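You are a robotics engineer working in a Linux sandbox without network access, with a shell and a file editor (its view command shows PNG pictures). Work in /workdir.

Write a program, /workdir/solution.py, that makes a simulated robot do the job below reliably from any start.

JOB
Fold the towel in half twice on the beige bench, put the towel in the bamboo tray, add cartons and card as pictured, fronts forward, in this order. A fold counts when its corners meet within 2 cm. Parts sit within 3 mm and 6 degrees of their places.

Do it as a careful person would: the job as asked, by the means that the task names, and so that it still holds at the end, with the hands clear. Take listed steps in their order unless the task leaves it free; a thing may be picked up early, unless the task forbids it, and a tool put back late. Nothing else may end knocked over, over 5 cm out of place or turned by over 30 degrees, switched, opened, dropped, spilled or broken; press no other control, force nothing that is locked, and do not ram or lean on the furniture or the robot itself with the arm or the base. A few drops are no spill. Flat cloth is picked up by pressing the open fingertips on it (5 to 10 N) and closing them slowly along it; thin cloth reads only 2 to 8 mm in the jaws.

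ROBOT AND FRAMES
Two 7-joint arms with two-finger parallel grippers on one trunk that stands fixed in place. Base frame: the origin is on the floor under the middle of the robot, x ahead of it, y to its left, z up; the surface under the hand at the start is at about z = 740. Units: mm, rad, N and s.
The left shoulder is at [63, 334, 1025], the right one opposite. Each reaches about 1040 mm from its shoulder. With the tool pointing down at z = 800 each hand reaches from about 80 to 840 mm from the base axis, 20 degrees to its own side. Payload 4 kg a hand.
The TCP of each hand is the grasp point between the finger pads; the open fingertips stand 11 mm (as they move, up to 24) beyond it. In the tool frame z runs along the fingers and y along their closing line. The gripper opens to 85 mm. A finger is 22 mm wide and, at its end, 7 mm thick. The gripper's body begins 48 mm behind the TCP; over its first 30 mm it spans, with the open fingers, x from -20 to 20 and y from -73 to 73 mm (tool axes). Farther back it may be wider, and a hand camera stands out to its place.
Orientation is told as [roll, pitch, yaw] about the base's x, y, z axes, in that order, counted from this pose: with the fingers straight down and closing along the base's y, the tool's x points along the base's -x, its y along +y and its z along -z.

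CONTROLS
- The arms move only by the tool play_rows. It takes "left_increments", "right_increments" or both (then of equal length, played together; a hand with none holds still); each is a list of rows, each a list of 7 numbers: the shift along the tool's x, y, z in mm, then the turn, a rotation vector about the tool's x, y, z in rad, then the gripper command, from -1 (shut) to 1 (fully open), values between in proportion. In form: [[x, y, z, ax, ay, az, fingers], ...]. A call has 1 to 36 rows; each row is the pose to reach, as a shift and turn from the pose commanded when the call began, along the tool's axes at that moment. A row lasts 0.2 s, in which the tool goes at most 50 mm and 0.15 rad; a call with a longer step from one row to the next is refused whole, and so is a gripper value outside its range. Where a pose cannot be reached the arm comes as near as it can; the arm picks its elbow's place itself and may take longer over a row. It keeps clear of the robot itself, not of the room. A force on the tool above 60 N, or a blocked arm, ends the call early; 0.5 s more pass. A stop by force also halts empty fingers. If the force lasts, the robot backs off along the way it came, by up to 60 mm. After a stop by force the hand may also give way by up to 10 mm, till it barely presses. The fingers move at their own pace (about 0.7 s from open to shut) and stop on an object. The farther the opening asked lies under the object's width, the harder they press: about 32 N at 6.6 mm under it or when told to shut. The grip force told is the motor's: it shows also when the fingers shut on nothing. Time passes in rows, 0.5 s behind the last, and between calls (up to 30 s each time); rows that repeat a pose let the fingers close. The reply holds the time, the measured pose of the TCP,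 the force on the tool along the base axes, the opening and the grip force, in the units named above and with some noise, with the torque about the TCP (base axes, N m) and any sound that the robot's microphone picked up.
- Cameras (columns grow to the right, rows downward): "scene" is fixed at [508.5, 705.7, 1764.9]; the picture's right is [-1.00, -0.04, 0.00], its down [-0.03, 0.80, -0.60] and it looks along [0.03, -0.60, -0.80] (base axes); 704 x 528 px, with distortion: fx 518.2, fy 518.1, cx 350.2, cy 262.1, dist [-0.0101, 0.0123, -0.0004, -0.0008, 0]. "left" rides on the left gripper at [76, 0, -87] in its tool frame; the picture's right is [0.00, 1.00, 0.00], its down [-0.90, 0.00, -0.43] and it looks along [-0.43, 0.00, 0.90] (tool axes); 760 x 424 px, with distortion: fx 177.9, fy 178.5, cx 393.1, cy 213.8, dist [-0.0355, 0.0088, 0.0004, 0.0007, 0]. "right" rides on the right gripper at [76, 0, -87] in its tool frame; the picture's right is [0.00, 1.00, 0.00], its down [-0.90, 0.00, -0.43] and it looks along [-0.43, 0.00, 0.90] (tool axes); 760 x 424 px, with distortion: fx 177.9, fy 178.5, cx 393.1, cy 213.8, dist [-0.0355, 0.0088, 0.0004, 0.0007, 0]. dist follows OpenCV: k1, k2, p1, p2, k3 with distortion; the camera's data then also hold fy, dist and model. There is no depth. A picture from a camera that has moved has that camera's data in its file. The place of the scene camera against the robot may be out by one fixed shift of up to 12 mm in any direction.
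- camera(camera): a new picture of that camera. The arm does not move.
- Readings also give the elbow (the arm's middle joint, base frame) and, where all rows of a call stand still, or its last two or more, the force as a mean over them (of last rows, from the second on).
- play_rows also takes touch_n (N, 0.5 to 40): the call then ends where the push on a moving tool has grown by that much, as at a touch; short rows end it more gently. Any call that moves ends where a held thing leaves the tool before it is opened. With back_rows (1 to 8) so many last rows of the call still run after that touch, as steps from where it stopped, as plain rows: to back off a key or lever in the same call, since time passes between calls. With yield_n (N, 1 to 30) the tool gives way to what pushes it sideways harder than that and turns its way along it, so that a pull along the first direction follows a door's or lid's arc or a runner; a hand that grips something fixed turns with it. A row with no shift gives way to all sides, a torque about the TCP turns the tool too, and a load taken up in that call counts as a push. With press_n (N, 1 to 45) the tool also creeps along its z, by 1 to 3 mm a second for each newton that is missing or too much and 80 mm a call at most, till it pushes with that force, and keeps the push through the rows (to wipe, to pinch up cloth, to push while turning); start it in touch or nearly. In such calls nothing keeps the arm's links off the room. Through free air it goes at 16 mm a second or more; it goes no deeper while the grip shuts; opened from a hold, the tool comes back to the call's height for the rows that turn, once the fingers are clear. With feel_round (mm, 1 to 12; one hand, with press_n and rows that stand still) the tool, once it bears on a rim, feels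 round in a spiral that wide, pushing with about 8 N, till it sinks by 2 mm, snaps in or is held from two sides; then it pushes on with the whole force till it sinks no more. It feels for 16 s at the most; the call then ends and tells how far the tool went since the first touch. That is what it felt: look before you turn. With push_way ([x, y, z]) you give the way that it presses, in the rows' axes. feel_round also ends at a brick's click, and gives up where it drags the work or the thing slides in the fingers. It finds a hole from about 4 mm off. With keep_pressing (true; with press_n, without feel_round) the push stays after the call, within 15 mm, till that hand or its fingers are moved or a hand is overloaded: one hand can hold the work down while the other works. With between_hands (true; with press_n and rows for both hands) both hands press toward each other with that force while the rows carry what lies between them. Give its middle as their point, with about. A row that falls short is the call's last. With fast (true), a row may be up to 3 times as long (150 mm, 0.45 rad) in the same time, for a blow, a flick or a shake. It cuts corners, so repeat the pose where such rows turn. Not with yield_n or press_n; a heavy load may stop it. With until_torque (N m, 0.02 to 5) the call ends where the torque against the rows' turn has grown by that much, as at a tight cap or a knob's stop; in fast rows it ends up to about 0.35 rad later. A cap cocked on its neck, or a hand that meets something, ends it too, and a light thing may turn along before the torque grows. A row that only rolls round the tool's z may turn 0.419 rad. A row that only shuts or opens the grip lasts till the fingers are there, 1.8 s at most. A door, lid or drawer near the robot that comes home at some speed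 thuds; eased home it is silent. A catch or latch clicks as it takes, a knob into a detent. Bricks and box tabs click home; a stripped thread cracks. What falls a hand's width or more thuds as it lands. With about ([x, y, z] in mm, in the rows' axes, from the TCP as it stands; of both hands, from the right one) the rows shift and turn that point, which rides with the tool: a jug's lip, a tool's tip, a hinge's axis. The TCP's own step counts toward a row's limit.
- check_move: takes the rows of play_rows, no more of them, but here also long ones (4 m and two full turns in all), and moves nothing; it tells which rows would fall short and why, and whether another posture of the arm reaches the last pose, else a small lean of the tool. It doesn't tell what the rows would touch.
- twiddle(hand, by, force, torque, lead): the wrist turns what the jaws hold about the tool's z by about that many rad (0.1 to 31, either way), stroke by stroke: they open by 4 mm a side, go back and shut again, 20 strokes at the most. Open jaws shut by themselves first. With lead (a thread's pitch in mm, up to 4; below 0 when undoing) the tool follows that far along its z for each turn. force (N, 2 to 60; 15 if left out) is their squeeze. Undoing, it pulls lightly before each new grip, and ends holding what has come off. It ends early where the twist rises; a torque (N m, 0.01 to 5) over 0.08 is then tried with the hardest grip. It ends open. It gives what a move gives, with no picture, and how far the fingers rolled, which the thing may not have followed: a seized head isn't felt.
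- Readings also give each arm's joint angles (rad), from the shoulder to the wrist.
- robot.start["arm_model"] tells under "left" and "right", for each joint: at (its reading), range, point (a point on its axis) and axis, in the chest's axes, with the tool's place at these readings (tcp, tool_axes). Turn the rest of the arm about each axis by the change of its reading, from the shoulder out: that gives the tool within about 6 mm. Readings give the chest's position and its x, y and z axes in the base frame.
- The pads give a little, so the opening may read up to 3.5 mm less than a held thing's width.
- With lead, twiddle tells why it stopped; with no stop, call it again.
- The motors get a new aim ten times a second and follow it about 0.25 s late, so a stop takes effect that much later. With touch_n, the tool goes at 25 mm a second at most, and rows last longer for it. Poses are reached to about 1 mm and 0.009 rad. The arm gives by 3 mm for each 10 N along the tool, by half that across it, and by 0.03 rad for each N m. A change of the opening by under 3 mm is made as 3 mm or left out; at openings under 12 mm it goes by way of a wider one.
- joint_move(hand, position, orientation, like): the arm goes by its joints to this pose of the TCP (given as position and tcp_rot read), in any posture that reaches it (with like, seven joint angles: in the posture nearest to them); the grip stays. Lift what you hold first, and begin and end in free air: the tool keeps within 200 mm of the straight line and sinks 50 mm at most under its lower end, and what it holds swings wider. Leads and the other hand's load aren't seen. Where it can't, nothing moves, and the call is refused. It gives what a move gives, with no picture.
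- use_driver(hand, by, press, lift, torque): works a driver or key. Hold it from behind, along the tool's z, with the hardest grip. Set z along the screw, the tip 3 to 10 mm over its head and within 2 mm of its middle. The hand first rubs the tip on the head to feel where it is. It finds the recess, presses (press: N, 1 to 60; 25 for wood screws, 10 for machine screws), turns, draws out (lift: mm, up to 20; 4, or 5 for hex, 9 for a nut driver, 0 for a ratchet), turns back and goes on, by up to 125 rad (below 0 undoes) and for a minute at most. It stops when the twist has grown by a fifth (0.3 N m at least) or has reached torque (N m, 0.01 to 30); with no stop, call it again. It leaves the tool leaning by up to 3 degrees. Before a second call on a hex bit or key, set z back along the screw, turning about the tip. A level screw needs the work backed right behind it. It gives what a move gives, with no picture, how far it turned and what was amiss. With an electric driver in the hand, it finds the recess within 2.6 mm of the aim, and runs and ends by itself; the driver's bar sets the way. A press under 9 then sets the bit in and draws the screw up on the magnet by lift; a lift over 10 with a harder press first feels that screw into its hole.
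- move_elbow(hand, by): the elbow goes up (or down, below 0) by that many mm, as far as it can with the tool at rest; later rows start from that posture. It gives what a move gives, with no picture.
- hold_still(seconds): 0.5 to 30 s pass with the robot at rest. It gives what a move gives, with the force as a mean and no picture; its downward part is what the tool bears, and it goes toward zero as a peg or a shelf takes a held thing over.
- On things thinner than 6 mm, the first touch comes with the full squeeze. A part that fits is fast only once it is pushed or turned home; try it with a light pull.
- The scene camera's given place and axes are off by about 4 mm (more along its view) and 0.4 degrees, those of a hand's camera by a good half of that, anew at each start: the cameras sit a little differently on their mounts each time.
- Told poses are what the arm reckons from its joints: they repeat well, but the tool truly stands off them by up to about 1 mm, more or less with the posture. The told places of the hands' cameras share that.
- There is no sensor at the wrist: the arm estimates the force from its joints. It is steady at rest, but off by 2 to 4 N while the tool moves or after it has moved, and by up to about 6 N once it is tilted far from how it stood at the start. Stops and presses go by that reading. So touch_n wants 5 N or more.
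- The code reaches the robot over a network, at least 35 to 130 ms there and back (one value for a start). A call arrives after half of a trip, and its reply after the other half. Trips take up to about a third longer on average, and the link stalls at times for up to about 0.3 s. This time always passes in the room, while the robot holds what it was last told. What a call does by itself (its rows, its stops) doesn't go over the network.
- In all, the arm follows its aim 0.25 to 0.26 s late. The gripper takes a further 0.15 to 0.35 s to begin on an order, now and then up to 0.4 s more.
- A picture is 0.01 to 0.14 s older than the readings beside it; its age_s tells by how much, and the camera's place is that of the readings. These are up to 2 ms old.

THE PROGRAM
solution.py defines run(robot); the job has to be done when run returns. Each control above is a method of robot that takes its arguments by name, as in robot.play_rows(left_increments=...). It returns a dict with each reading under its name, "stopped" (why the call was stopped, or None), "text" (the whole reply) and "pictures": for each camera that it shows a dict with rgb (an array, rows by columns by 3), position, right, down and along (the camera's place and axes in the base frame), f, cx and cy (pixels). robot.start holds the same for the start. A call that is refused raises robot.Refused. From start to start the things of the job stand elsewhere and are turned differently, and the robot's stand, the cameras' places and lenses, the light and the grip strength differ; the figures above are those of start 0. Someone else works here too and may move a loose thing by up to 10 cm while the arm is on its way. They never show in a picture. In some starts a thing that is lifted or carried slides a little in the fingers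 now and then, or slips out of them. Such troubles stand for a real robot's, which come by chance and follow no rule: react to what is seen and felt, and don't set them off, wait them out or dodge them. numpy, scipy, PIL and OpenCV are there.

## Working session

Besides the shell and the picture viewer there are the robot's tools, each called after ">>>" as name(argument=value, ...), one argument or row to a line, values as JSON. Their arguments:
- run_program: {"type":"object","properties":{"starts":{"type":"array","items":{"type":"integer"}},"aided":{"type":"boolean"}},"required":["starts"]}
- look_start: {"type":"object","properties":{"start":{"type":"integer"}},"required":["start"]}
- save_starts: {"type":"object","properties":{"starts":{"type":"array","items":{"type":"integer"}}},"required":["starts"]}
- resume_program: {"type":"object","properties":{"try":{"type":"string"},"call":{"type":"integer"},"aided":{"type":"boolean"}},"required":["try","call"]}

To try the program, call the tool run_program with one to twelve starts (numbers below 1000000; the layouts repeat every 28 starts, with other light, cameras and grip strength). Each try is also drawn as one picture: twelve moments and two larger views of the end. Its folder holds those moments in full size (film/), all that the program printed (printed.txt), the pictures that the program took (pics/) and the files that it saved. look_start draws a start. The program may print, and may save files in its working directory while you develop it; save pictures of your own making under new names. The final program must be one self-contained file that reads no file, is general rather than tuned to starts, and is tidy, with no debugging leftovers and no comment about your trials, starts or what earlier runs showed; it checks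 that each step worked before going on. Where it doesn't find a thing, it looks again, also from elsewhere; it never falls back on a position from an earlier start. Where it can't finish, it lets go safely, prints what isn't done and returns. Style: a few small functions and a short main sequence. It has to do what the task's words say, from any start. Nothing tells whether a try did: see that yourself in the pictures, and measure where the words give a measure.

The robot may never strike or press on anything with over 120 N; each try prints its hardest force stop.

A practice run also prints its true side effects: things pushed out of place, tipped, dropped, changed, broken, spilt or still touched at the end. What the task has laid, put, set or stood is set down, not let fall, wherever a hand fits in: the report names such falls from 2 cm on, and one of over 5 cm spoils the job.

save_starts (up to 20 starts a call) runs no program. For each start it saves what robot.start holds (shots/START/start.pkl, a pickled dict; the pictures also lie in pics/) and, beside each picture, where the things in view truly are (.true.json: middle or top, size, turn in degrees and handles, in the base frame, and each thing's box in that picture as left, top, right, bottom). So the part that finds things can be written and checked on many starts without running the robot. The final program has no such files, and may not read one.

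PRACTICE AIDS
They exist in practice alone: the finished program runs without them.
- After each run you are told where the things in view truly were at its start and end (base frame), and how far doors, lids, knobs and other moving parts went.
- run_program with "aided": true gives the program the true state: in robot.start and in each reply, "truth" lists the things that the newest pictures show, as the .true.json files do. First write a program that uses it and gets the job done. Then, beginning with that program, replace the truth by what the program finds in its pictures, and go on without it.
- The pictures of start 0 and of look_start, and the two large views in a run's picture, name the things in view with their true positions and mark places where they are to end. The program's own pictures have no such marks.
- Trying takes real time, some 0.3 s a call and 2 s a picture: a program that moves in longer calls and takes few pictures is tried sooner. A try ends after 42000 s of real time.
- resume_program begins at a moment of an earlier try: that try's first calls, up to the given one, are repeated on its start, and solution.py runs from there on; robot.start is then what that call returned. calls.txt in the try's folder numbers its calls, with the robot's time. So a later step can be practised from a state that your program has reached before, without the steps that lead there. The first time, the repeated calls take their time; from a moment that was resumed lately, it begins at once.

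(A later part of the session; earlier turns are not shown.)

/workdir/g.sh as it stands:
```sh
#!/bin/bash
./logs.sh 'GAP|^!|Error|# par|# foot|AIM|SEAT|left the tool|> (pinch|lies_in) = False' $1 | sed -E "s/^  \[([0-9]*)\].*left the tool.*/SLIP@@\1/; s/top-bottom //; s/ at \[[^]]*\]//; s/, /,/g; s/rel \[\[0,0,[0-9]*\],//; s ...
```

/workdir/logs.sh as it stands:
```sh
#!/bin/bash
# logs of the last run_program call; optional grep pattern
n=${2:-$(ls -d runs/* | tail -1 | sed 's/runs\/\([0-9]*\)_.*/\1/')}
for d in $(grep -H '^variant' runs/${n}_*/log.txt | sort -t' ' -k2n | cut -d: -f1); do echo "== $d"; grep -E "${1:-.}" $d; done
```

>>> run_program(
  starts=[28,30,33,34,37,39,42,49,50,53,54,55],
  aided=true,
)

```text
start 28: the program ran to its end; ended at 211 s after 121 calls; force stops 0; side effects: none; picture: runs/027_start28/film.png
truly, at the start (base frame, mm): towel middle [617.0, 112.0, 743.0], its own corners [[423.0, 222.0, 745.0], [506.0, -81.0, 743.0], [812.0, 5.0, 743.0], [728.0, 306.0, 743.0]], 100% lying open; beige bench top [815.0, -30.0, 740.0], turned -90.0 degrees; bamboo tray top [573.0, -252.0, 745.0], turned -90.0 degrees; price card middle [474.0, -442.0, 776.0], turned 169.0 degrees; small cream carton middle [756.0, -421.0, 785.0], turned 124.0 degrees; large wash carton middle [592.0, -397.0, 807.0], turned -86.0 degrees; price card rest middle [474.0, -442.0, 751.0], turned 169.0 degrees; bamboo tray middle [594.0, -252.0, 755.0], turned -90.0 degrees
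truly, at the end (base frame, mm): towel middle [571.0, -250.0, 757.0], its own corners [[639.0, -165.0, 748.0], [646.0, -189.0, 767.0], [644.0, -173.0, 759.0], [646.0, -167.0, 752.0]], 26% lying open; beige bench top [815.0, -30.0, 740.0], turned -90.0 degrees; small cream carton middle [710.0, -208.0, 791.0], turned -90.0 degrees; large wash carton middle [710.0, -301.0, 813.0], turned -90.0 degrees; price card rest middle [474.0, -442.0, 751.0], turned 167.0 degrees

start 30: the program ran to its end; ended at 222 s after 127 calls; force stops 0; side effects: none; picture: runs/027_start30/film.png
truly, at the start (base frame, mm): towel middle [651.0, 139.0, 743.0], its own corners [[453.0, 240.0, 745.0], [549.0, -59.0, 743.0], [851.0, 41.0, 743.0], [753.0, 338.0, 743.0]], 100% lying open; beige bench top [815.0, -30.0, 740.0], turned -90.0 degrees; bamboo tray top [573.0, -252.0, 745.0], turned -90.0 degrees; price card middle [493.0, -417.0, 776.0], turned -179.0 degrees; small cream carton middle [596.0, -431.0, 785.0], turned 150.0 degrees; large wash carton middle [499.0, -487.0, 807.0], turned -133.0 degrees; price card rest middle [493.0, -417.0, 751.0], turned -179.0 degrees; header card middle [815.0, -689.0, 841.0], turned 0.0 degrees; bamboo tray middle [594.0, -252.0, 755.0], turned -90.0 degrees; card rest middle [815.0, -710.0, 755.0], turned 0.0 degrees; new bud box middle [730.0, -835.0, 778.0], turned -86.0 degrees
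truly, at the end (base frame, mm): towel middle [576.0, -249.0, 758.0], its own corners [[651.0, -183.0, 748.0], [651.0, -181.0, 770.0], [649.0, -167.0, 758.0], [653.0, -170.0, 752.0]], 25% lying open; beige bench top [815.0, -30.0, 740.0], turned -90.0 degrees; bamboo tray top [573.0, -252.0, 745.0], turned -90.0 degrees; price card middle [455.0, -252.0, 777.0], turned -90.0 degrees; small cream carton middle [710.0, -209.0, 791.0], turned -89.0 degrees; large wash carton middle [709.0, -301.0, 813.0], turned -90.0 degrees; price card rest middle [493.0, -418.0, 751.0], turned -180.0 degrees

start 33: the program ran to its end; ended at 222 s after 125 calls; force stops 0; side effects: none; picture: runs/027_start33/film.png
truly, at the start (base frame, mm): towel middle [650.0, 209.0, 743.0], its own corners [[481.0, 353.0, 745.0], [505.0, 40.0, 743.0], [822.0, 67.0, 743.0], [795.0, 378.0, 743.0]], 100% lying open; beige bench top [865.0, 20.0, 740.0], turned -90.0 degrees; bamboo tray top [623.0, -202.0, 745.0], turned -90.0 degrees; price card middle [555.0, -375.0, 776.0], turned 157.0 degrees; small cream carton middle [758.0, -373.0, 785.0], turned 21.0 degrees; large wash carton middle [654.0, -387.0, 807.0], turned -5.0 degrees
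truly, at the end (base frame, mm): towel middle [621.0, -198.0, 757.0], its own corners [[699.0, -129.0, 748.0], [697.0, -135.0, 767.0], [698.0, -120.0, 759.0], [705.0, -124.0, 753.0]], 26% lying open; beige bench top [865.0, 20.0, 740.0], turned -90.0 degrees; bamboo tray top [623.0, -202.0, 745.0], turned -90.0 degrees; price card middle [505.0, -203.0, 777.0], turned -90.0 degrees; small cream carton middle [759.0, -159.0, 791.0], turned -90.0 degrees; large wash carton middle [760.0, -252.0, 813.0], turned -90.0 degrees; price card rest middle [555.0, -375.0, 751.0], turned 156.0 degrees

start 34: the program ran to its end; ended at 214 s after 122 calls; force stops 0; side effects: none; picture: runs/027_start34/film.png
truly, at the start (base frame, mm): towel middle [623.0, 165.0, 743.0], its own corners [[454.0, 309.0, 745.0], [478.0, -4.0, 743.0], [795.0, 23.0, 743.0], [768.0, 335.0, 743.0]], 100% lying open; beige bench top [765.0, 20.0, 740.0], turned -90.0 degrees; bamboo tray top [523.0, -202.0, 745.0], turned -90.0 degrees; price card middle [552.0, -389.0, 776.0], turned 165.0 degrees; small cream carton middle [698.0, -366.0, 785.0], turned -73.0 degrees; large wash carton middle [422.0, -434.0, 807.0], turned -178.0 degrees; price card rest middle [552.0, -389.0, 751.0], turned 165.0 degrees; header card middle [765.0, -639.0, 841.0], turned 0.0 degrees; bamboo tray middle [544.0, -202.0, 755.0], turned -90.0 degrees; lane divider middle [765.0, -680.0, 798.0], turned 0.0 degrees; card rest middle [765.0, -660.0, 755.0], turned 0.0 degrees; new bud box middle [680.0, -785.0, 778.0], turned -86.0 degrees
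truly, at the end (base frame, mm): towel middle [523.0, -200.0, 758.0], its own corners [[597.0, -126.0, 748.0], [597.0, -133.0, 767.0], [598.0, -120.0, 759.0], [602.0, -125.0, 753.0]], 25% lying open; beige bench top [765.0, 20.0, 740.0], turned -90.0 degrees; price card middle [404.0, -201.0, 777.0], turned -90.0 degrees; small cream carton middle [659.0, -158.0, 791.0], turned -90.0 degrees; large wash carton middle [660.0, -250.0, 813.0], turned -90.0 degrees; price card rest middle [552.0, -389.0, 751.0], turned 166.0 degrees

start 37: the program ran to its end; ended at 235 s after 136 calls; force stops 0; side effects: none; picture: runs/027_start37/film.png
truly, at the start (base frame, mm): towel middle [494.0, 117.0, 743.0], its own corners [[324.0, 260.0, 745.0], [350.0, -53.0, 743.0], [667.0, -24.0, 743.0], [638.0, 288.0, 743.0]], 100% lying open; beige bench top [665.0, -80.0, 740.0], turned -90.0 degrees; bamboo tray top [423.0, -302.0, 745.0], turned -90.0 degrees; price card middle [330.0, -455.0, 776.0], turned -166.0 degrees; small cream carton middle [513.0, -485.0, 785.0], turned -134.0 degrees; large wash carton middle [638.0, -426.0, 807.0], turned 122.0 degrees; price card rest middle [330.0, -455.0, 751.0], turned -166.0 degrees; header card middle [665.0, -739.0, 841.0], turned 0.0 degrees; bamboo tray middle [444.0, -302.0, 755.0], turned -90.0 degrees; lane divider middle [665.0, -780.0, 798.0], turned 0.0 degrees; card rest middle [665.0, -760.0, 755.0], turned 0.0 degrees; leaflet middle [852.0, -135.0, 873.0], turned -105.0 degrees; new bud box middle [580.0, -885.0, 778.0], turned -86.0 degrees; new bud box middle [668.0, -885.0, 778.0], turned 93.0 degrees
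truly, at the end (base frame, mm): towel middle [424.0, -302.0, 758.0], its own corners [[500.0, -239.0, 748.0], [498.0, -228.0, 769.0], [500.0, -219.0, 758.0], [501.0, -225.0, 752.0]], 26% lying open; beige bench top [665.0, -80.0, 740.0], turned -90.0 degrees; bamboo tray top [425.0, -301.0, 745.0], turned -90.0 degrees; price card middle [307.0, -303.0, 777.0], turned -90.0 degrees; small cream carton middle [561.0, -257.0, 791.0], turned -90.0 degrees; large wash carton middle [562.0, -350.0, 813.0], turned -90.0 degrees; price card rest middle [329.0, -454.0, 751.0], turned -165.0 degrees; bamboo tray middle [446.0, -301.0, 755.0], turned -90.0 degrees; header card middle [665.0, -739.0, 841.0], turned 0.0 degrees

start 39: the program ran to its end; ended at 206 s after 124 calls; force stops 0; side effects: none; picture: runs/027_start39/film.png
truly, at the start (base frame, mm): towel middle [515.0, 68.0, 743.0], its own corners [[356.0, 223.0, 745.0], [359.0, -91.0, 743.0], [677.0, -85.0, 743.0], [672.0, 227.0, 743.0]], 100% lying open; beige bench top [715.0, -80.0, 740.0], turned -90.0 degrees; bamboo tray top [473.0, -302.0, 745.0], turned -90.0 degrees; price card middle [369.0, -469.0, 776.0], turned 176.0 degrees; small cream carton middle [708.0, -384.0, 785.0], turned 146.0 degrees; large wash carton middle [447.0, -531.0, 807.0], turned -180.0 degrees; price card rest middle [369.0, -469.0, 751.0], turned 176.0 degrees; header card middle [715.0, -739.0, 841.0], turned 0.0 degrees; bamboo tray middle [494.0, -302.0, 755.0], turned -90.0 degrees; lane divider middle [715.0, -780.0, 798.0], turned 0.0 degrees; card rest middle [715.0, -760.0, 755.0], turned 0.0 degrees; new bud box middle [630.0, -885.0, 778.0], turned -86.0 degrees
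truly, at the end (base frame, mm): towel middle [474.0, -298.0, 757.0], its own corners [[550.0, -229.0, 748.0], [552.0, -232.0, 767.0], [550.0, -218.0, 759.0], [552.0, -218.0, 753.0]], 26% lying open; bamboo tray top [473.0, -302.0, 745.0], turned -90.0 degrees; price card middle [354.0, -302.0, 777.0], turned -90.0 degrees; small cream carton middle [608.0, -258.0, 791.0], turned -90.0 degrees; large wash carton middle [609.0, -350.0, 813.0], turned -90.0 degrees; price card rest middle [369.0, -468.0, 751.0], turned 177.0 degrees; bamboo tray middle [493.0, -302.0, 755.0], turned -90.0 degrees

start 42: the program ran to its end; ended at 259 s after 158 calls; force stops 0; side effects: none; picture: runs/027_start42/film.png
truly, at the start (base frame, mm): towel middle [747.0, 225.0, 743.0], its own corners [[573.0, 363.0, 745.0], [608.0, 51.0, 743.0], [923.0, 89.0, 743.0], [887.0, 399.0, 743.0]], 100% lying open; beige bench top [865.0, 70.0, 740.0], turned -90.0 degrees; bamboo tray top [623.0, -152.0, 745.0], turned -90.0 degrees; price card middle [521.0, -297.0, 776.0], turned -176.0 degrees; small cream carton middle [690.0, -330.0, 785.0], turned 152.0 degrees; large wash carton middle [504.0, -381.0, 807.0], turned 176.0 degrees; price card rest middle [521.0, -297.0, 751.0], turned -176.0 degrees; bamboo tray middle [644.0, -152.0, 755.0], turned -90.0 degrees
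truly, at the end (base frame, mm): towel middle [623.0, -161.0, 758.0], its own corners [[702.0, -94.0, 748.0], [694.0, -94.0, 768.0], [701.0, -91.0, 759.0], [708.0, -86.0, 753.0]], 26% lying open; beige bench top [865.0, 70.0, 740.0], turned -90.0 degrees; bamboo tray top [622.0, -151.0, 745.0], turned -90.0 degrees; price card middle [504.0, -151.0, 777.0], turned -90.0 degrees; small cream carton middle [758.0, -108.0, 791.0], turned -90.0 degrees; large wash carton middle [760.0, -201.0, 813.0], turned -90.0 degrees; price card rest middle [521.0, -297.0, 751.0], turned -177.0 degrees

start 49: the program ran to its end; ended at 217 s after 119 calls; force stops 0; side effects: none; picture: runs/027_start49/film.png
truly, at the start (base frame, mm): towel middle [448.0, 75.0, 743.0], its own corners [[290.0, 231.0, 745.0], [291.0, -83.0, 743.0], [609.0, -80.0, 743.0], [606.0, 233.0, 743.0]], 100% lying open; beige bench top [665.0, -30.0, 740.0], turned -90.0 degrees; bamboo tray top [423.0, -252.0, 745.0], turned -90.0 degrees; price card middle [313.0, -409.0, 776.0], turned -176.0 degrees; small cream carton middle [763.0, -422.0, 785.0], turned 20.0 degrees; large wash carton middle [449.0, -455.0, 807.0], turned 78.0 degrees; bamboo tray middle [444.0, -252.0, 755.0], turned -90.0 degrees; price card rest middle [313.0, -409.0, 751.0], turned -176.0 degrees; header card middle [665.0, -689.0, 841.0], turned 0.0 degrees; leaflet middle [884.0, -140.0, 873.0], turned -99.0 degrees
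truly, at the end (base frame, mm): towel middle [425.0, -252.0, 759.0], its own corners [[501.0, -180.0, 748.0], [504.0, -188.0, 771.0], [507.0, -180.0, 759.0], [507.0, -181.0, 753.0]], 25% lying open; beige bench top [665.0, -30.0, 740.0], turned -90.0 degrees; price card middle [305.0, -251.0, 777.0], turned -90.0 degrees; small cream carton middle [559.0, -208.0, 791.0], turned -90.0 degrees; large wash carton middle [559.0, -301.0, 813.0], turned -90.0 degrees; price card rest middle [313.0, -408.0, 751.0], turned -175.0 degrees; header card middle [665.0, -689.0, 841.0], turned 0.0 degrees; bamboo tray middle [444.0, -252.0, 755.0], turned -90.0 degrees

start 50: the program ran to its end; ended at 229 s after 140 calls; force stops 0; side effects: none; picture: runs/027_start50/film.png
truly, at the start (base frame, mm): towel middle [567.0, 288.0, 743.0], its own corners [[367.0, 386.0, 745.0], [468.0, 89.0, 743.0], [768.0, 192.0, 743.0], [667.0, 488.0, 743.0]], 100% lying open; beige bench top [715.0, 120.0, 740.0], turned -90.0 degrees; bamboo tray top [473.0, -102.0, 745.0], turned -90.0 degrees; price card middle [448.0, -255.0, 776.0], turned 164.0 degrees; small cream carton middle [695.0, -156.0, 785.0], turned 4.0 degrees; large wash carton middle [575.0, -275.0, 807.0], turned 112.0 degrees; bamboo tray middle [494.0, -102.0, 755.0], turned -90.0 degrees; price card rest middle [448.0, -255.0, 751.0], turned 164.0 degrees; header card middle [715.0, -539.0, 841.0], turned 0.0 degrees; leaflet middle [927.0, 36.0, 873.0], turned -87.0 degrees
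truly, at the end (base frame, mm): towel middle [474.0, -103.0, 758.0], its own corners [[551.0, -37.0, 748.0], [543.0, -28.0, 771.0], [545.0, -20.0, 759.0], [555.0, -27.0, 753.0]], 26% lying open; beige bench top [715.0, 120.0, 740.0], turned -90.0 degrees; bamboo tray top [473.0, -102.0, 745.0], turned -90.0 degrees; small cream carton middle [609.0, -59.0, 791.0], turned -90.0 degrees; large wash carton middle [610.0, -151.0, 813.0], turned -90.0 degrees; new bud box middle [630.0, -685.0, 778.0], turned -86.0 degrees; price card rest middle [447.0, -255.0, 751.0], turned 165.0 degrees; header card middle [716.0, -537.0, 841.0], turned 0.0 degrees; lane divider middle [715.0, -581.0, 798.0], turned 0.0 degrees

start 53: the program ran to its end; ended at 203 s after 113 calls; force stops 0; side effects: none; picture: runs/027_start53/film.png
truly, at the start (base frame, mm): towel middle [501.0, 245.0, 743.0], its own corners [[319.0, 372.0, 745.0], [373.0, 63.0, 743.0], [685.0, 120.0, 743.0], [630.0, 428.0, 743.0]], 100% lying open; beige bench top [715.0, 120.0, 740.0], turned -90.0 degrees; bamboo tray top [473.0, -102.0, 745.0], turned -90.0 degrees; price card middle [409.0, -290.0, 776.0], turned -179.0 degrees; small cream carton middle [705.0, -201.0, 785.0], turned -178.0 degrees; large wash carton middle [557.0, -271.0, 807.0], turned -87.0 degrees; price card rest middle [409.0, -290.0, 751.0], turned -179.0 degrees; bamboo tray middle [494.0, -102.0, 755.0], turned -90.0 degrees; header card middle [715.0, -539.0, 841.0], turned 0.0 degrees
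truly, at the end (base frame, mm): towel middle [476.0, -99.0, 758.0], its own corners [[553.0, -35.0, 748.0], [549.0, -28.0, 767.0], [549.0, -18.0, 758.0], [553.0, -20.0, 752.0]], 25% lying open; beige bench top [715.0, 120.0, 740.0], turned -90.0 degrees; bamboo tray top [473.0, -102.0, 745.0], turned -90.0 degrees; price card middle [355.0, -102.0, 777.0], turned -90.0 degrees; small cream carton middle [609.0, -58.0, 791.0], turned -90.0 degrees; large wash carton middle [609.0, -151.0, 813.0], turned -90.0 degrees; price card rest middle [409.0, -292.0, 751.0], turned -180.0 degrees; new bud box middle [630.0, -685.0, 778.0], turned -86.0 degrees; header card middle [715.0, -539.0, 841.0], turned 0.0 degrees; lane divider middle [715.0, -580.0, 798.0], turned 0.0 degrees

start 54: the program ran to its end; ended at 221 s after 125 calls; force stops 0; side effects: none; picture: runs/027_start54/film.png
truly, at the start (base frame, mm): towel middle [561.0, 129.0, 743.0], its own corners [[389.0, 270.0, 745.0], [419.0, -43.0, 743.0], [735.0, -10.0, 743.0], [703.0, 301.0, 743.0]], 100% lying open; beige bench top [765.0, -30.0, 740.0], turned -90.0 degrees; bamboo tray top [523.0, -252.0, 745.0], turned -90.0 degrees; price card middle [415.0, -432.0, 776.0], turned -175.0 degrees; small cream carton middle [741.0, -414.0, 785.0], turned -52.0 degrees; large wash carton middle [558.0, -434.0, 807.0], turned -28.0 degrees; price card rest middle [415.0, -432.0, 751.0], turned -175.0 degrees; bamboo tray middle [544.0, -252.0, 755.0], turned -90.0 degrees; header card middle [765.0, -689.0, 841.0], turned 0.0 degrees
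truly, at the end (base frame, mm): towel middle [519.0, -248.0, 757.0], its own corners [[593.0, -173.0, 748.0], [593.0, -183.0, 770.0], [593.0, -166.0, 759.0], [599.0, -168.0, 753.0]], 26% lying open; price card middle [405.0, -251.0, 777.0], turned -90.0 degrees; small cream carton middle [660.0, -209.0, 791.0], turned -90.0 degrees; large wash carton middle [660.0, -301.0, 813.0], turned -90.0 degrees; price card rest middle [415.0, -433.0, 751.0], turned -176.0 degrees

start 55: the program ran to its end; ended at 221 s after 142 calls; force stops 0; side effects: none; picture: runs/027_start55/film.png
truly, at the start (base frame, mm): towel middle [457.0, 261.0, 743.0], its own corners [[269.0, 380.0, 745.0], [336.0, 74.0, 743.0], [646.0, 144.0, 743.0], [578.0, 449.0, 743.0]], 100% lying open; beige bench top [665.0, 120.0, 740.0], turned -90.0 degrees; bamboo tray top [423.0, -102.0, 745.0], turned -90.0 degrees; price card middle [392.0, -263.0, 776.0], turned -167.0 degrees; small cream carton middle [638.0, -285.0, 785.0], turned 172.0 degrees; large wash carton middle [556.0, -251.0, 807.0], turned -78.0 degrees; price card rest middle [392.0, -263.0, 751.0], turned -167.0 degrees; bamboo tray middle [444.0, -102.0, 755.0], turned -90.0 degrees; header card middle [665.0, -539.0, 841.0], turned 0.0 degrees
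truly, at the end (base frame, mm): towel middle [429.0, -100.0, 758.0], its own corners [[507.0, -39.0, 748.0], [507.0, -27.0, 770.0], [503.0, -18.0, 758.0], [506.0, -27.0, 753.0]], 25% lying open; beige bench top [665.0, 120.0, 740.0], turned -90.0 degrees; bamboo tray top [426.0, -102.0, 745.0], turned -90.0 degrees; price card middle [308.0, -102.0, 777.0], turned -90.0 degrees; small cream carton middle [564.0, -59.0, 791.0], turned -90.0 degrees; large wash carton middle [564.0, -151.0, 813.0], turned -89.0 degrees; new bud box middle [580.0, -685.0, 778.0], turned -86.0 degrees; header card middle [665.0, -539.0, 841.0], turned 0.0 degrees; price card rest middle [392.0, -263.0, 751.0], turned -168.0 degrees; lane divider middle [665.0, -580.0, 798.0], turned 0.0 degrees; card rest middle [665.0, -560.0, 755.0], turned 0.0 degrees; new bud box middle [668.0, -685.0, 778.0], turned 93.0 degrees
```

```bash
cd /workdir; ./g.sh
```

```text
50 1 [6,6,7] [5,7,5] fold2 17 [-5,8,25],[-8,15,15],[6,6,8] tray 18 [-8,9,31],[-6,17,19],[4,10,13] b[1,1,46] yaw -91 f747 OK[0,1,0] p[-1,2,45] tilt 1 f747 OK[-1,1,1] y[1,2,48] f762 y[0,4,47] f763 y[1,0,48] tilt 1 f745 OK[1,-1,1] tilt 1 
53 1 [4,9,7] [3,9,5] fold2 9 [1,2,22],[-2,9,14],[3,8,8] tray 17 [-4,7,27],[-3,17,18],[0,15,12] b[-1,1,46] f744 OK[-1,1,0] p[-1,2,46] tilt 1 f744 OK[-1,2,1] y[-1,-1,46] tilt 1 f745 OK[1,0,1] 
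30 1 [5,9,7] [3,8,5] fold2 12 [4,-1,24],[-2,9,14],[4,9,8] tray 16 [1,2,30],[-2,16,18],[2,13,12] b[0,1,46] f744 OK[-1,1,0] p[-1,1,45] tilt 1 f743 OK[0,1,1] yaw -89 y[-1,0,45] f746 OK[0,0,1] 
39 1 [6,7,7] [4,6,5] fold2 13 [2,-4,22],[-2,8,14],[4,7,8] tray 14 [2,-3,27],[0,11,19],[2,10,13] b[0,2,46] tilt 1 f744 OK[0,2,0] p[-1,1,45] yaw -89 tilt 1 f744 OK[-1,2,1] y[0,0,46] f745 OK[0,0,1] 
37 1 [7,8,7] [4,8,5] fold2 13 [5,4,25],[0,13,14],[5,7,8] tray 20 [-2,11,29],[0,20,18],[2,14,12] b[1,2,46] tilt 1 f745 OK[0,1,0] p[0,2,44] tilt 1 f744 OK[-1,2,1] y[-1,0,47] tilt 1 f745 SEAT yellow False [1,1,1] tilt 3 y[1,-2,48] f744 OK[0,-2,1] 
42 1 [5,10,7] [3,10,5] fold2 18 [-11,-1,22],[-4,3,15],[3,10,8] tray 17 [-8,0,28],[0,3,19],[7,8,13] b[0,2,50] tilt 1 f743 OK[0,1,0] p[-1,2,46] tilt 1 f744 OK[-1,2,1] y[0,3,44] f762 y[-1,3,45] f763 y[-1,0,44] f745 OK[0,0,1] 
55 1 [5,9,7] [2,8,5] fold2 17 [1,9,23],[-7,16,14],[2,8,8] tray 21 [0,11,31],[-4,21,18],[-1,12,13] b[1,1,46] tilt 1 f745 OK[1,1,0] yaw -89 p[1,1,44] tilt 1 f744 OK[2,2,1] y[0,-1,47] f745 SEAT yellow False [2,-1,1] tilt 3 y[1,-1,47] f760 y[0,-1,48] f744 OK[0,0,1] 
34 1 [5,8,7] [5,7,5] fold2 10 [4,-3,22],[2,7,14],[5,7,8] tray 13 [0,-7,27],[1,6,19],[5,1,13] b[0,2,48] tilt 1 f744 OK[0,1,0] p[-1,2,46] tilt 1 f744 OK[-1,2,1] y[0,1,46] f746 OK[-1,1,1] tilt 1 
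54 1 [10,6,6] [8,7,4] fold2 20 [5,-13,23],[2,5,14],[8,7,7] tray 17 [0,-10,30],[0,7,19],[6,5,13] b[1,2,46] f745 OK[0,1,0] p[0,2,45] tilt 1 f744 OK[0,1,1] y[1,1,48] f745 OK[0,1,1] 
28 1 [8,7,7] [6,8,5] fold2 18 [4,-10,21],[1,5,14],[6,8,8] tray 25 [7,-24,27],[5,-8,19],[7,-2,12] b[1,2,46] f744 OK[0,1,0] p[0,1,45] f745 OK[0,2,1] y[0,0,46] tilt 1 f745 OK[0,0,1] 
49 1 [5,6,7] [6,7,5] fold2 9 [4,0,26],[4,8,14],[6,7,8] tray 9 [4,-8,31],[7,0,19],[7,-1,13] b[0,3,46] tilt 1 f744 OK[-1,1,0] p[-1,2,45] tilt 1 f745 OK[-1,2,1] y[0,2,45] f746 OK[0,1,1] tilt 1 
33 1 [9,8,7] [7,10,4] fold2 13 [1,-2,22],[1,9,14],[7,9,7] tray 14 [-2,-5,27],[-1,9,19],[6,5,13] b[1,1,46] f743 OK[0,0,0] p[-6,1,46] tilt 1 f743 OK[0,1,1] y[1,-1,45] f748 OK[0,-1,1] tilt 1 
```

```bash
cd /workdir && ls && wc -l src/*.py && cat src/a_motion.py src/b_vision.py
```

```text
__pycache__
build.sh
dev
dv.py
g.sh
logs.sh
mont.py
ms.py
order.sh
pics
runs
shots
show.py
solution.py
src
start0
t_a.py
t_b.py
t_c.py
t_d.py
t_e.py
t_f.py
t_g.py
t_h.py
t_m.py
t_s.py
v
vis.py
  177 src/a_motion.py
  140 src/b_vision.py
  118 src/c_things.py
  229 src/d_towel.py
   92 src/dbg.py
  211 src/e_items.py
   27 src/f_main.py
  994 total
"""Fold a towel twice, lay it in the tray, then stand two cartons and a price card in the tray."""
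import copy
from collections import namedtuple

import cv2
import numpy as np
from scipy.spatial.transform import Rotation

X, Y, Z = np.eye(3)
BENCH = 740.0
CLEAR = 915.0
SHOULDER = {'left': np.array([63.0, 334.0, 1025.0]), 'right': np.array([63.0, -334.0, 1025.0])}
SIDE = {'left': 1, 'right': -1}
WRIST_BACK = 310.0
FULL_REACH = 728.0
FINGERS_DOWN = np.diag([-1.0, 1.0, -1.0])


class Trouble(Exception):
    """A step that did not work."""


# ---------------------------------------------------------------- moving the arms
# A pose is [x, y, z, yaw, lean about base x, lean about base y, opening], in mm and degrees.
# A place is a 4 x 4 matrix.

def at(point, z):
    return np.array([point[0], point[1], z], float)


def heading(yaw):
    return np.array([np.cos(np.radians(yaw)), np.sin(np.radians(yaw)), 0.0])


def turned(degrees):
    return Rotation.from_rotvec(degrees, degrees=True).as_matrix()


def nearest_turn(angle, to, period=360.0):
    return angle - period * np.round((angle - to) / period)


def axes_of(pose):
    return turned([pose[4], pose[5], 0]) @ turned(Z * pose[3]) @ FINGERS_DOWN


def pose_of(point, yaw, opening, lean=(0, 0), tip=(0, 0, 0)):
    """The pose that puts the tool's point `tip` at `point`."""
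    pose = np.array([*point, yaw, lean[0], lean[1], opening], float)
    pose[:3] -= axes_of(pose) @ tip
    return pose


def changed(pose, by=(0, 0, 0), z=None, opening=None):
    pose = np.array(pose, float)
    pose[:3] += by
    pose[2] = pose[2] if z is None else z
    pose[6] = pose[6] if opening is None else opening
    return pose


def place_of(point, yaw=0.0, axes=None):
    place = np.eye(4)
    place[:3, :3] = turned(Z * yaw) if axes is None else axes
    place[:3, 3] = point
    return place


def carried(place, points):
    return np.asarray(points, float) @ place[:3, :3].T + place[:3, 3]


def yaw_of(place):
    return np.degrees(np.arctan2(place[1, 0], place[0, 0]))


def tool_place(pose):
    return place_of(pose[:3], axes=axes_of(pose))


def tool_pose(hand, place, opening, last_joint=0.0):
    """The pose for a place of the tool, its yaw wound as that angle of the last joint has it."""
    axes = place[:3, :3] @ FINGERS_DOWN
    normal = np.cross(Z, axes[:, 2])
    lean = normal / max(np.linalg.norm(normal), 1e-9) * np.degrees(np.arctan2(np.linalg.norm(normal), axes[2, 2]))
    outward = place[:3, 3] - SHOULDER[hand]
    wound = np.degrees(np.arctan2(outward[1], outward[0]) + SIDE[hand] * (np.pi - last_joint))
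    return np.array([*place[:3, 3], nearest_turn(yaw_of(turned(-lean) @ axes), wound), lean[0], lean[1], opening])


def to_wrist(hand, pose):
    return pose[:3] - WRIST_BACK * axes_of(pose)[:, 2] - SHOULDER[hand]


def stretch(hand, poses):
    return max(np.linalg.norm(to_wrist(hand, pose)) for pose in poses)


def within_reach(hand, pose, reach=FULL_REACH):
    """The pose, drawn level toward the shoulder as far as the arm's length asks."""
    wrist = to_wrist(hand, pose)
    spare = np.sqrt(reach ** 2 - wrist[2] ** 2) / np.linalg.norm(wrist[:2])
    return changed(pose, by=at(wrist, 0) * min(0.0, spare - 1))


class Arms:
    """Moves the hands through lists of poses and keeps the newest readings."""

    def __init__(self, robot):
        self.robot, self.reading = robot, dict(robot.start)
        self.opening = {hand: 85.0 for hand in SIDE}
        self.mount = {}

    def pose(self, hand):
        axes = Rotation.from_euler('xyz', self.reading[hand + '_tcp_rot']).as_matrix() @ FINGERS_DOWN
        place = place_of(self.reading[hand + '_position'], axes=axes)
        return tool_pose(hand, place, self.opening[hand], self.reading[hand + '_joint angles'][6])

    def width(self, hand):
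        return self.reading[hand + '_gripper_width']

    def play(self, paths, step=45.0, **options):
        """Takes each hand through its poses; returns why the move ended early, or None."""
        rows = {hand: [self.pose(hand)] for hand in paths}
        for leg in zip(*paths.values()):
            spans = [goal - rows[hand][-1] for hand, goal in zip(paths, leg)]
            count = max(max(np.linalg.norm(s[:3]) / step, np.linalg.norm(s[3:6]) / 7.0, 1) for s in spans)
            for hand, goal in zip(paths, leg):
                rows[hand] += list(np.linspace(rows[hand][-1], goal, int(np.ceil(count)) + 1)[1:])
        for first in range(1, len(rows[hand]), 36):
            part = {hand: [within_reach(hand, pose) for pose in path[first:first + 36]] for hand, path in rows.items()}
            try:
                self.reading.update(self.robot.play_rows(
                    **{hand + '_increments': self._increments(hand, path) for hand, path in part.items()}, **options))
            except self.robot.Refused as refusal:
                return str(refusal)
            self.opening.update({hand: path[-1][6] for hand, path in part.items()})
            if self.reading['stopped']:
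                return self.reading['stopped']
            if 'press_n' not in options and any(np.abs(self.pose(hand) - path[-1]).max() > 20 for hand, path in part.items()):
                return 'a pose was not reached'
        return None

    def _increments(self, hand, path):
        now = self.pose(hand)
        back = axes_of(now).T
        return [[*(back @ (pose[:3] - now[:3])).tolist(), *Rotation.from_matrix(back @ axes_of(pose)).as_rotvec().tolist(),
                 float(np.clip(pose[6] / 42.5 - 1, -1, 1))] for pose in path]

    def both(self, paths, **options):
        why = self.play(paths, **options)
        if why:
            raise Trouble(why)

    def move(self, hand, *poses, **options):
        self.both({hand: poses}, **options)

    def feel(self, hand, pose):
        """Moves slowly toward the pose, till the tool touches something; tells whether it did."""
        return self.play({hand: [pose]}, step=5, touch_n=6) is not None

    def grip(self, hand, opening):
        self.move(hand, changed(self.pose(hand), opening=opening))

    def travel(self, hand, pose):
        """Takes an empty hand up, over everything on the bench, and down to the pose."""
        now = self.pose(hand)
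        self.move(hand, changed(now, z=max(now[2], CLEAR)), changed(pose, z=max(pose[2], CLEAR)), pose)

    def picture(self, camera):
        return self.robot.camera(camera=camera)['pictures'][camera]

    def view(self, hand):
        picture, pose = self.picture(hand), self.pose(hand)
        if hand not in self.mount and self.width(hand) > 84:
            self.mount.update(camera_mount(hand, picture, pose))
        return View(picture, pose, self.mount.get(hand), self.width(hand))


# ---------------------------------------------------------------- pictures
# A shape is a list of (shade, points, closed): a convex body or an open chain of edges, inside
# which the named shade is stronger than outside.

def block(xs, ys, zs):
    return np.array([[x, y, z] for x in xs for y in ys for z in zs], float)


SHADES = {
    'dark': lambda r, g, b: -(r + g + b) / 3,
    'teal': lambda r, g, b: g - r,
    'blue': lambda r, g, b: b - r,
    'pink': lambda r, g, b: 1.5 * (r + b - 2 * g),
    'yellow': lambda r, g, b: 200 * (g - b) / (g + b + 30),
    'bamboo': lambda r, g, b: 250 * (r - b) / (r + b + 30),
}
# Colours by log(red / green), log(blue / green) and the brightest channel.
COLOURS = {
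    'teal': lambda r, b, top: (r < -0.27) & (b < 0.02 - 0.2 * r) & (b > -0.15) & (top > 25),
    'blue': lambda r, b, top: (r < -0.15) & (b > 0.04 - 0.25 * r) & (b > 0.13) & (top > 30),
    'pink': lambda r, b, top: (r + b > 0.075) & (r > -0.04) & (b > -0.05) & (b < 0.24) & (top > 55),
    'yellow': lambda r, b, top: (b < -0.5 - 1.2 * np.maximum(r, 0)) & (r > -0.15) & (top > 50),
    'bamboo': lambda r, b, top: (r > 0.03) & (b < -0.24) & (r < 0.5) & (top > 40),
    'red': lambda r, b, top: (r > 0.55) & (b < 0.3) & (top > 50),
}


class View:
    """A picture freed of distortion, with the place of its camera."""

    def __init__(self, picture, pose=None, mount=None, width=85.0):
        self.lens = np.array([[picture['f'], 0, picture['cx']], [0, picture['fy'], picture['cy']], [0, 0, 1]])
        rgb = cv2.GaussianBlur(np.asarray(picture['rgb'], np.float32), (0, 0), 0.7)
        self.rgb = sample(rgb, cv2.initUndistortRectifyMap(self.lens, np.array(picture['dist'], float), None, self.lens,
                                                           rgb.shape[1::-1], cv2.CV_32FC2)[0])
        self.axes = np.array([picture['right'], picture['down'], picture['along']], float)
        self.eye = np.array(picture['position'], float) if mount is None else carried(tool_place(pose), mount)
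        finger = np.vstack([block((-12, 12), (width / 2 - 1, width / 2 + 10), (22 - width ** 2 / 600, -10)),
                            block((-20, 20), (width / 4, width / 2 + 45), (-48,))])
        bodies = [finger, finger * [1, -1, 1], block((-20, 20), (-73, 73), (-48, -78))]
        self.gripper = [] if pose is None else [carried(tool_place(pose), body) for body in bodies]

    def without(self, *bodies):
        """The view with the gripper and the given convex bodies blanked out."""
        view = copy.copy(self)
        view.rgb = self.rgb.copy()
        for body in (*self.gripper, *bodies):
            outline = cv2.convexHull(np.clip(self.pixels(body), -3000, 3000).round().astype(np.int32))
            cv2.fillConvexPoly(view.rgb, outline, (np.nan,) * 3)
        return view

    def pixels(self, points):
        seen = (points - self.eye) @ self.axes.T @ self.lens.T
        return seen[..., :2] / np.maximum(seen[..., 2:], 1.0)

    def point(self, pixel, z):
        ray = self.axes.T @ np.linalg.solve(self.lens, [*pixel, 1.0])
        return self.eye + ray * (z - self.eye[2]) / min(ray[2], -1e-6)

    def shade(self, name):
        return SHADES[name](*cv2.split(self.rgb))

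    def colour(self, name):
        r, g, b = cv2.split(self.rgb + 1)
        return COLOURS[name](np.log(r / g), np.log(b / g), np.maximum(np.maximum(r, g), b)) + 0 * g

    def flat(self, image, points):
        """The image's values at a grid of points; NaN outside the picture."""
        return sample(image, self.pixels(points))


def sample(image, pixels):
    return cv2.remap(image, pixels.astype(np.float32), None, cv2.INTER_LINEAR, borderValue=(np.nan,) * 3)


def grid(place, xs, ys):
    return carried(place, np.stack(np.broadcast_arrays(xs[:, None], ys[None, :], 0.0), -1))


def edge_marks(view, part, place, reach):
    """Points on a part's outline, its normals in the picture, and the nearest matching edges there."""
    shade, points, closed = part
    pixels = view.pixels(carried(place, points))
    order = list(cv2.convexHull(pixels.astype(np.float32), returnPoints=False).ravel()) if closed else list(range(len(points)))
    marks, normals = [], []
    for a, b in zip(order, order[1:] + order[:closed]):
        count = int(np.clip(np.linalg.norm(pixels[b] - pixels[a]) / 3, 8, 24))
        normal = (pixels[b] - pixels[a])[::-1] * [1, -1]
        normal *= np.sign(normal @ (pixels[a] - pixels.mean(axis=0))) / (np.linalg.norm(normal) + 1e-9)
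        marks += list(np.linspace(points[a], points[b], 2 * count + 1)[1::2])
        normals += [normal] * count
    marks, normals = np.array(marks), np.array(normals)
    start = view.pixels(carried(place, marks))
    steps = np.arange(-reach - 1.5, reach + 1.6, 0.5)
    profile = np.nan_to_num(sample(view.shade(shade), start[:, None] + steps[:, None] * normals[:, None]), nan=1e4)
    drop = profile[:, :-4] - profile[:, 4:]
    peaks = drop[:, 1:-1] * (drop[:, 1:-1] >= np.maximum(drop[:, :-2], drop[:, 2:]))
    best = 1 + np.argmax(peaks * (1 - 0.4 * np.abs(steps[3:-3]) / reach), axis=1)
    before, peak, after = (drop[np.arange(len(best)), best + k] for k in (-1, 0, 1))
    visible = profile.max(axis=1) < 1e4
    found = visible & (peaks.max(axis=1) > 6)
    offset = steps[2:-2][best] + 0.25 * found * (before - after) / np.minimum(before - 2 * peak + after, -1e-6)
    return marks, normals, start + offset[:, None] * normals, found * np.sqrt(np.clip(peak / 20, 0, 1)), visible


def fit(views, shape, place, play, reaches=(7, 4, 2.5, 2)):
    """Moves a shape onto its edges, with the given play (mm and degrees, in its own axes).

    Returns the place and the share of the visible outline that lies on an edge."""
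    def moved(change):
        return place @ place_of(change[:3], axes=turned(change[3:]))

    def misses(change):
        return np.concatenate([((view.pixels(carried(moved(change), marks)) - aims) * normals).sum(axis=1)
                               for view, (marks, normals, aims, _, _) in matches])

    change, play = np.zeros(6), np.maximum(play, 1e-3)
    for reach in reaches:
        matches = [(view, edge_marks(view, part, moved(change), reach)) for view in views for part in shape]
        strength, visible = (np.concatenate([match[k] for _, match in matches]) for k in (3, 4))
        for _ in range(5):
            miss = np.where(strength > 0, misses(change), 0)
            slopes = np.stack([misses(change + step) - misses(change - step) for step in np.eye(6) * 0.05], 1) * 10
            weight = strength / (1 + (4 * miss / reach) ** 2)
            change -= np.linalg.solve(slopes.T @ (weight[:, None] * slopes) + np.diag(1 / play ** 2),
                                      slopes.T @ (weight * miss) + change / play ** 2)
    return moved(change), np.mean((strength > 0) & (np.abs(misses(change)) < 1.2)) / max(np.mean(visible), 0.3)


PAD = np.array([[-11.6, 43.3, -23], [-11.6, 42.6, 8], [10.4, 42.6, 8], [10.4, 49.6, 8], [10.4, 49.6, 1]])
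FINGERS = [('dark', PAD * [1, side, 1], False) for side in (1, -1)]


def camera_mount(hand, picture, pose):
    """{hand: where its camera sits in the tool frame}, from where it sees the open fingers; empty if it doesn't."""
    view = View(picture)
    tool, share = fit([view], FINGERS, tool_place(pose), (2, 2, 2, 0, 0, 0), (16, 10, 6, 4, 2.5, 2))
    return {hand: tool[:3, :3].T @ (view.eye - tool[:3, 3])} if share > 0.75 else {}
```

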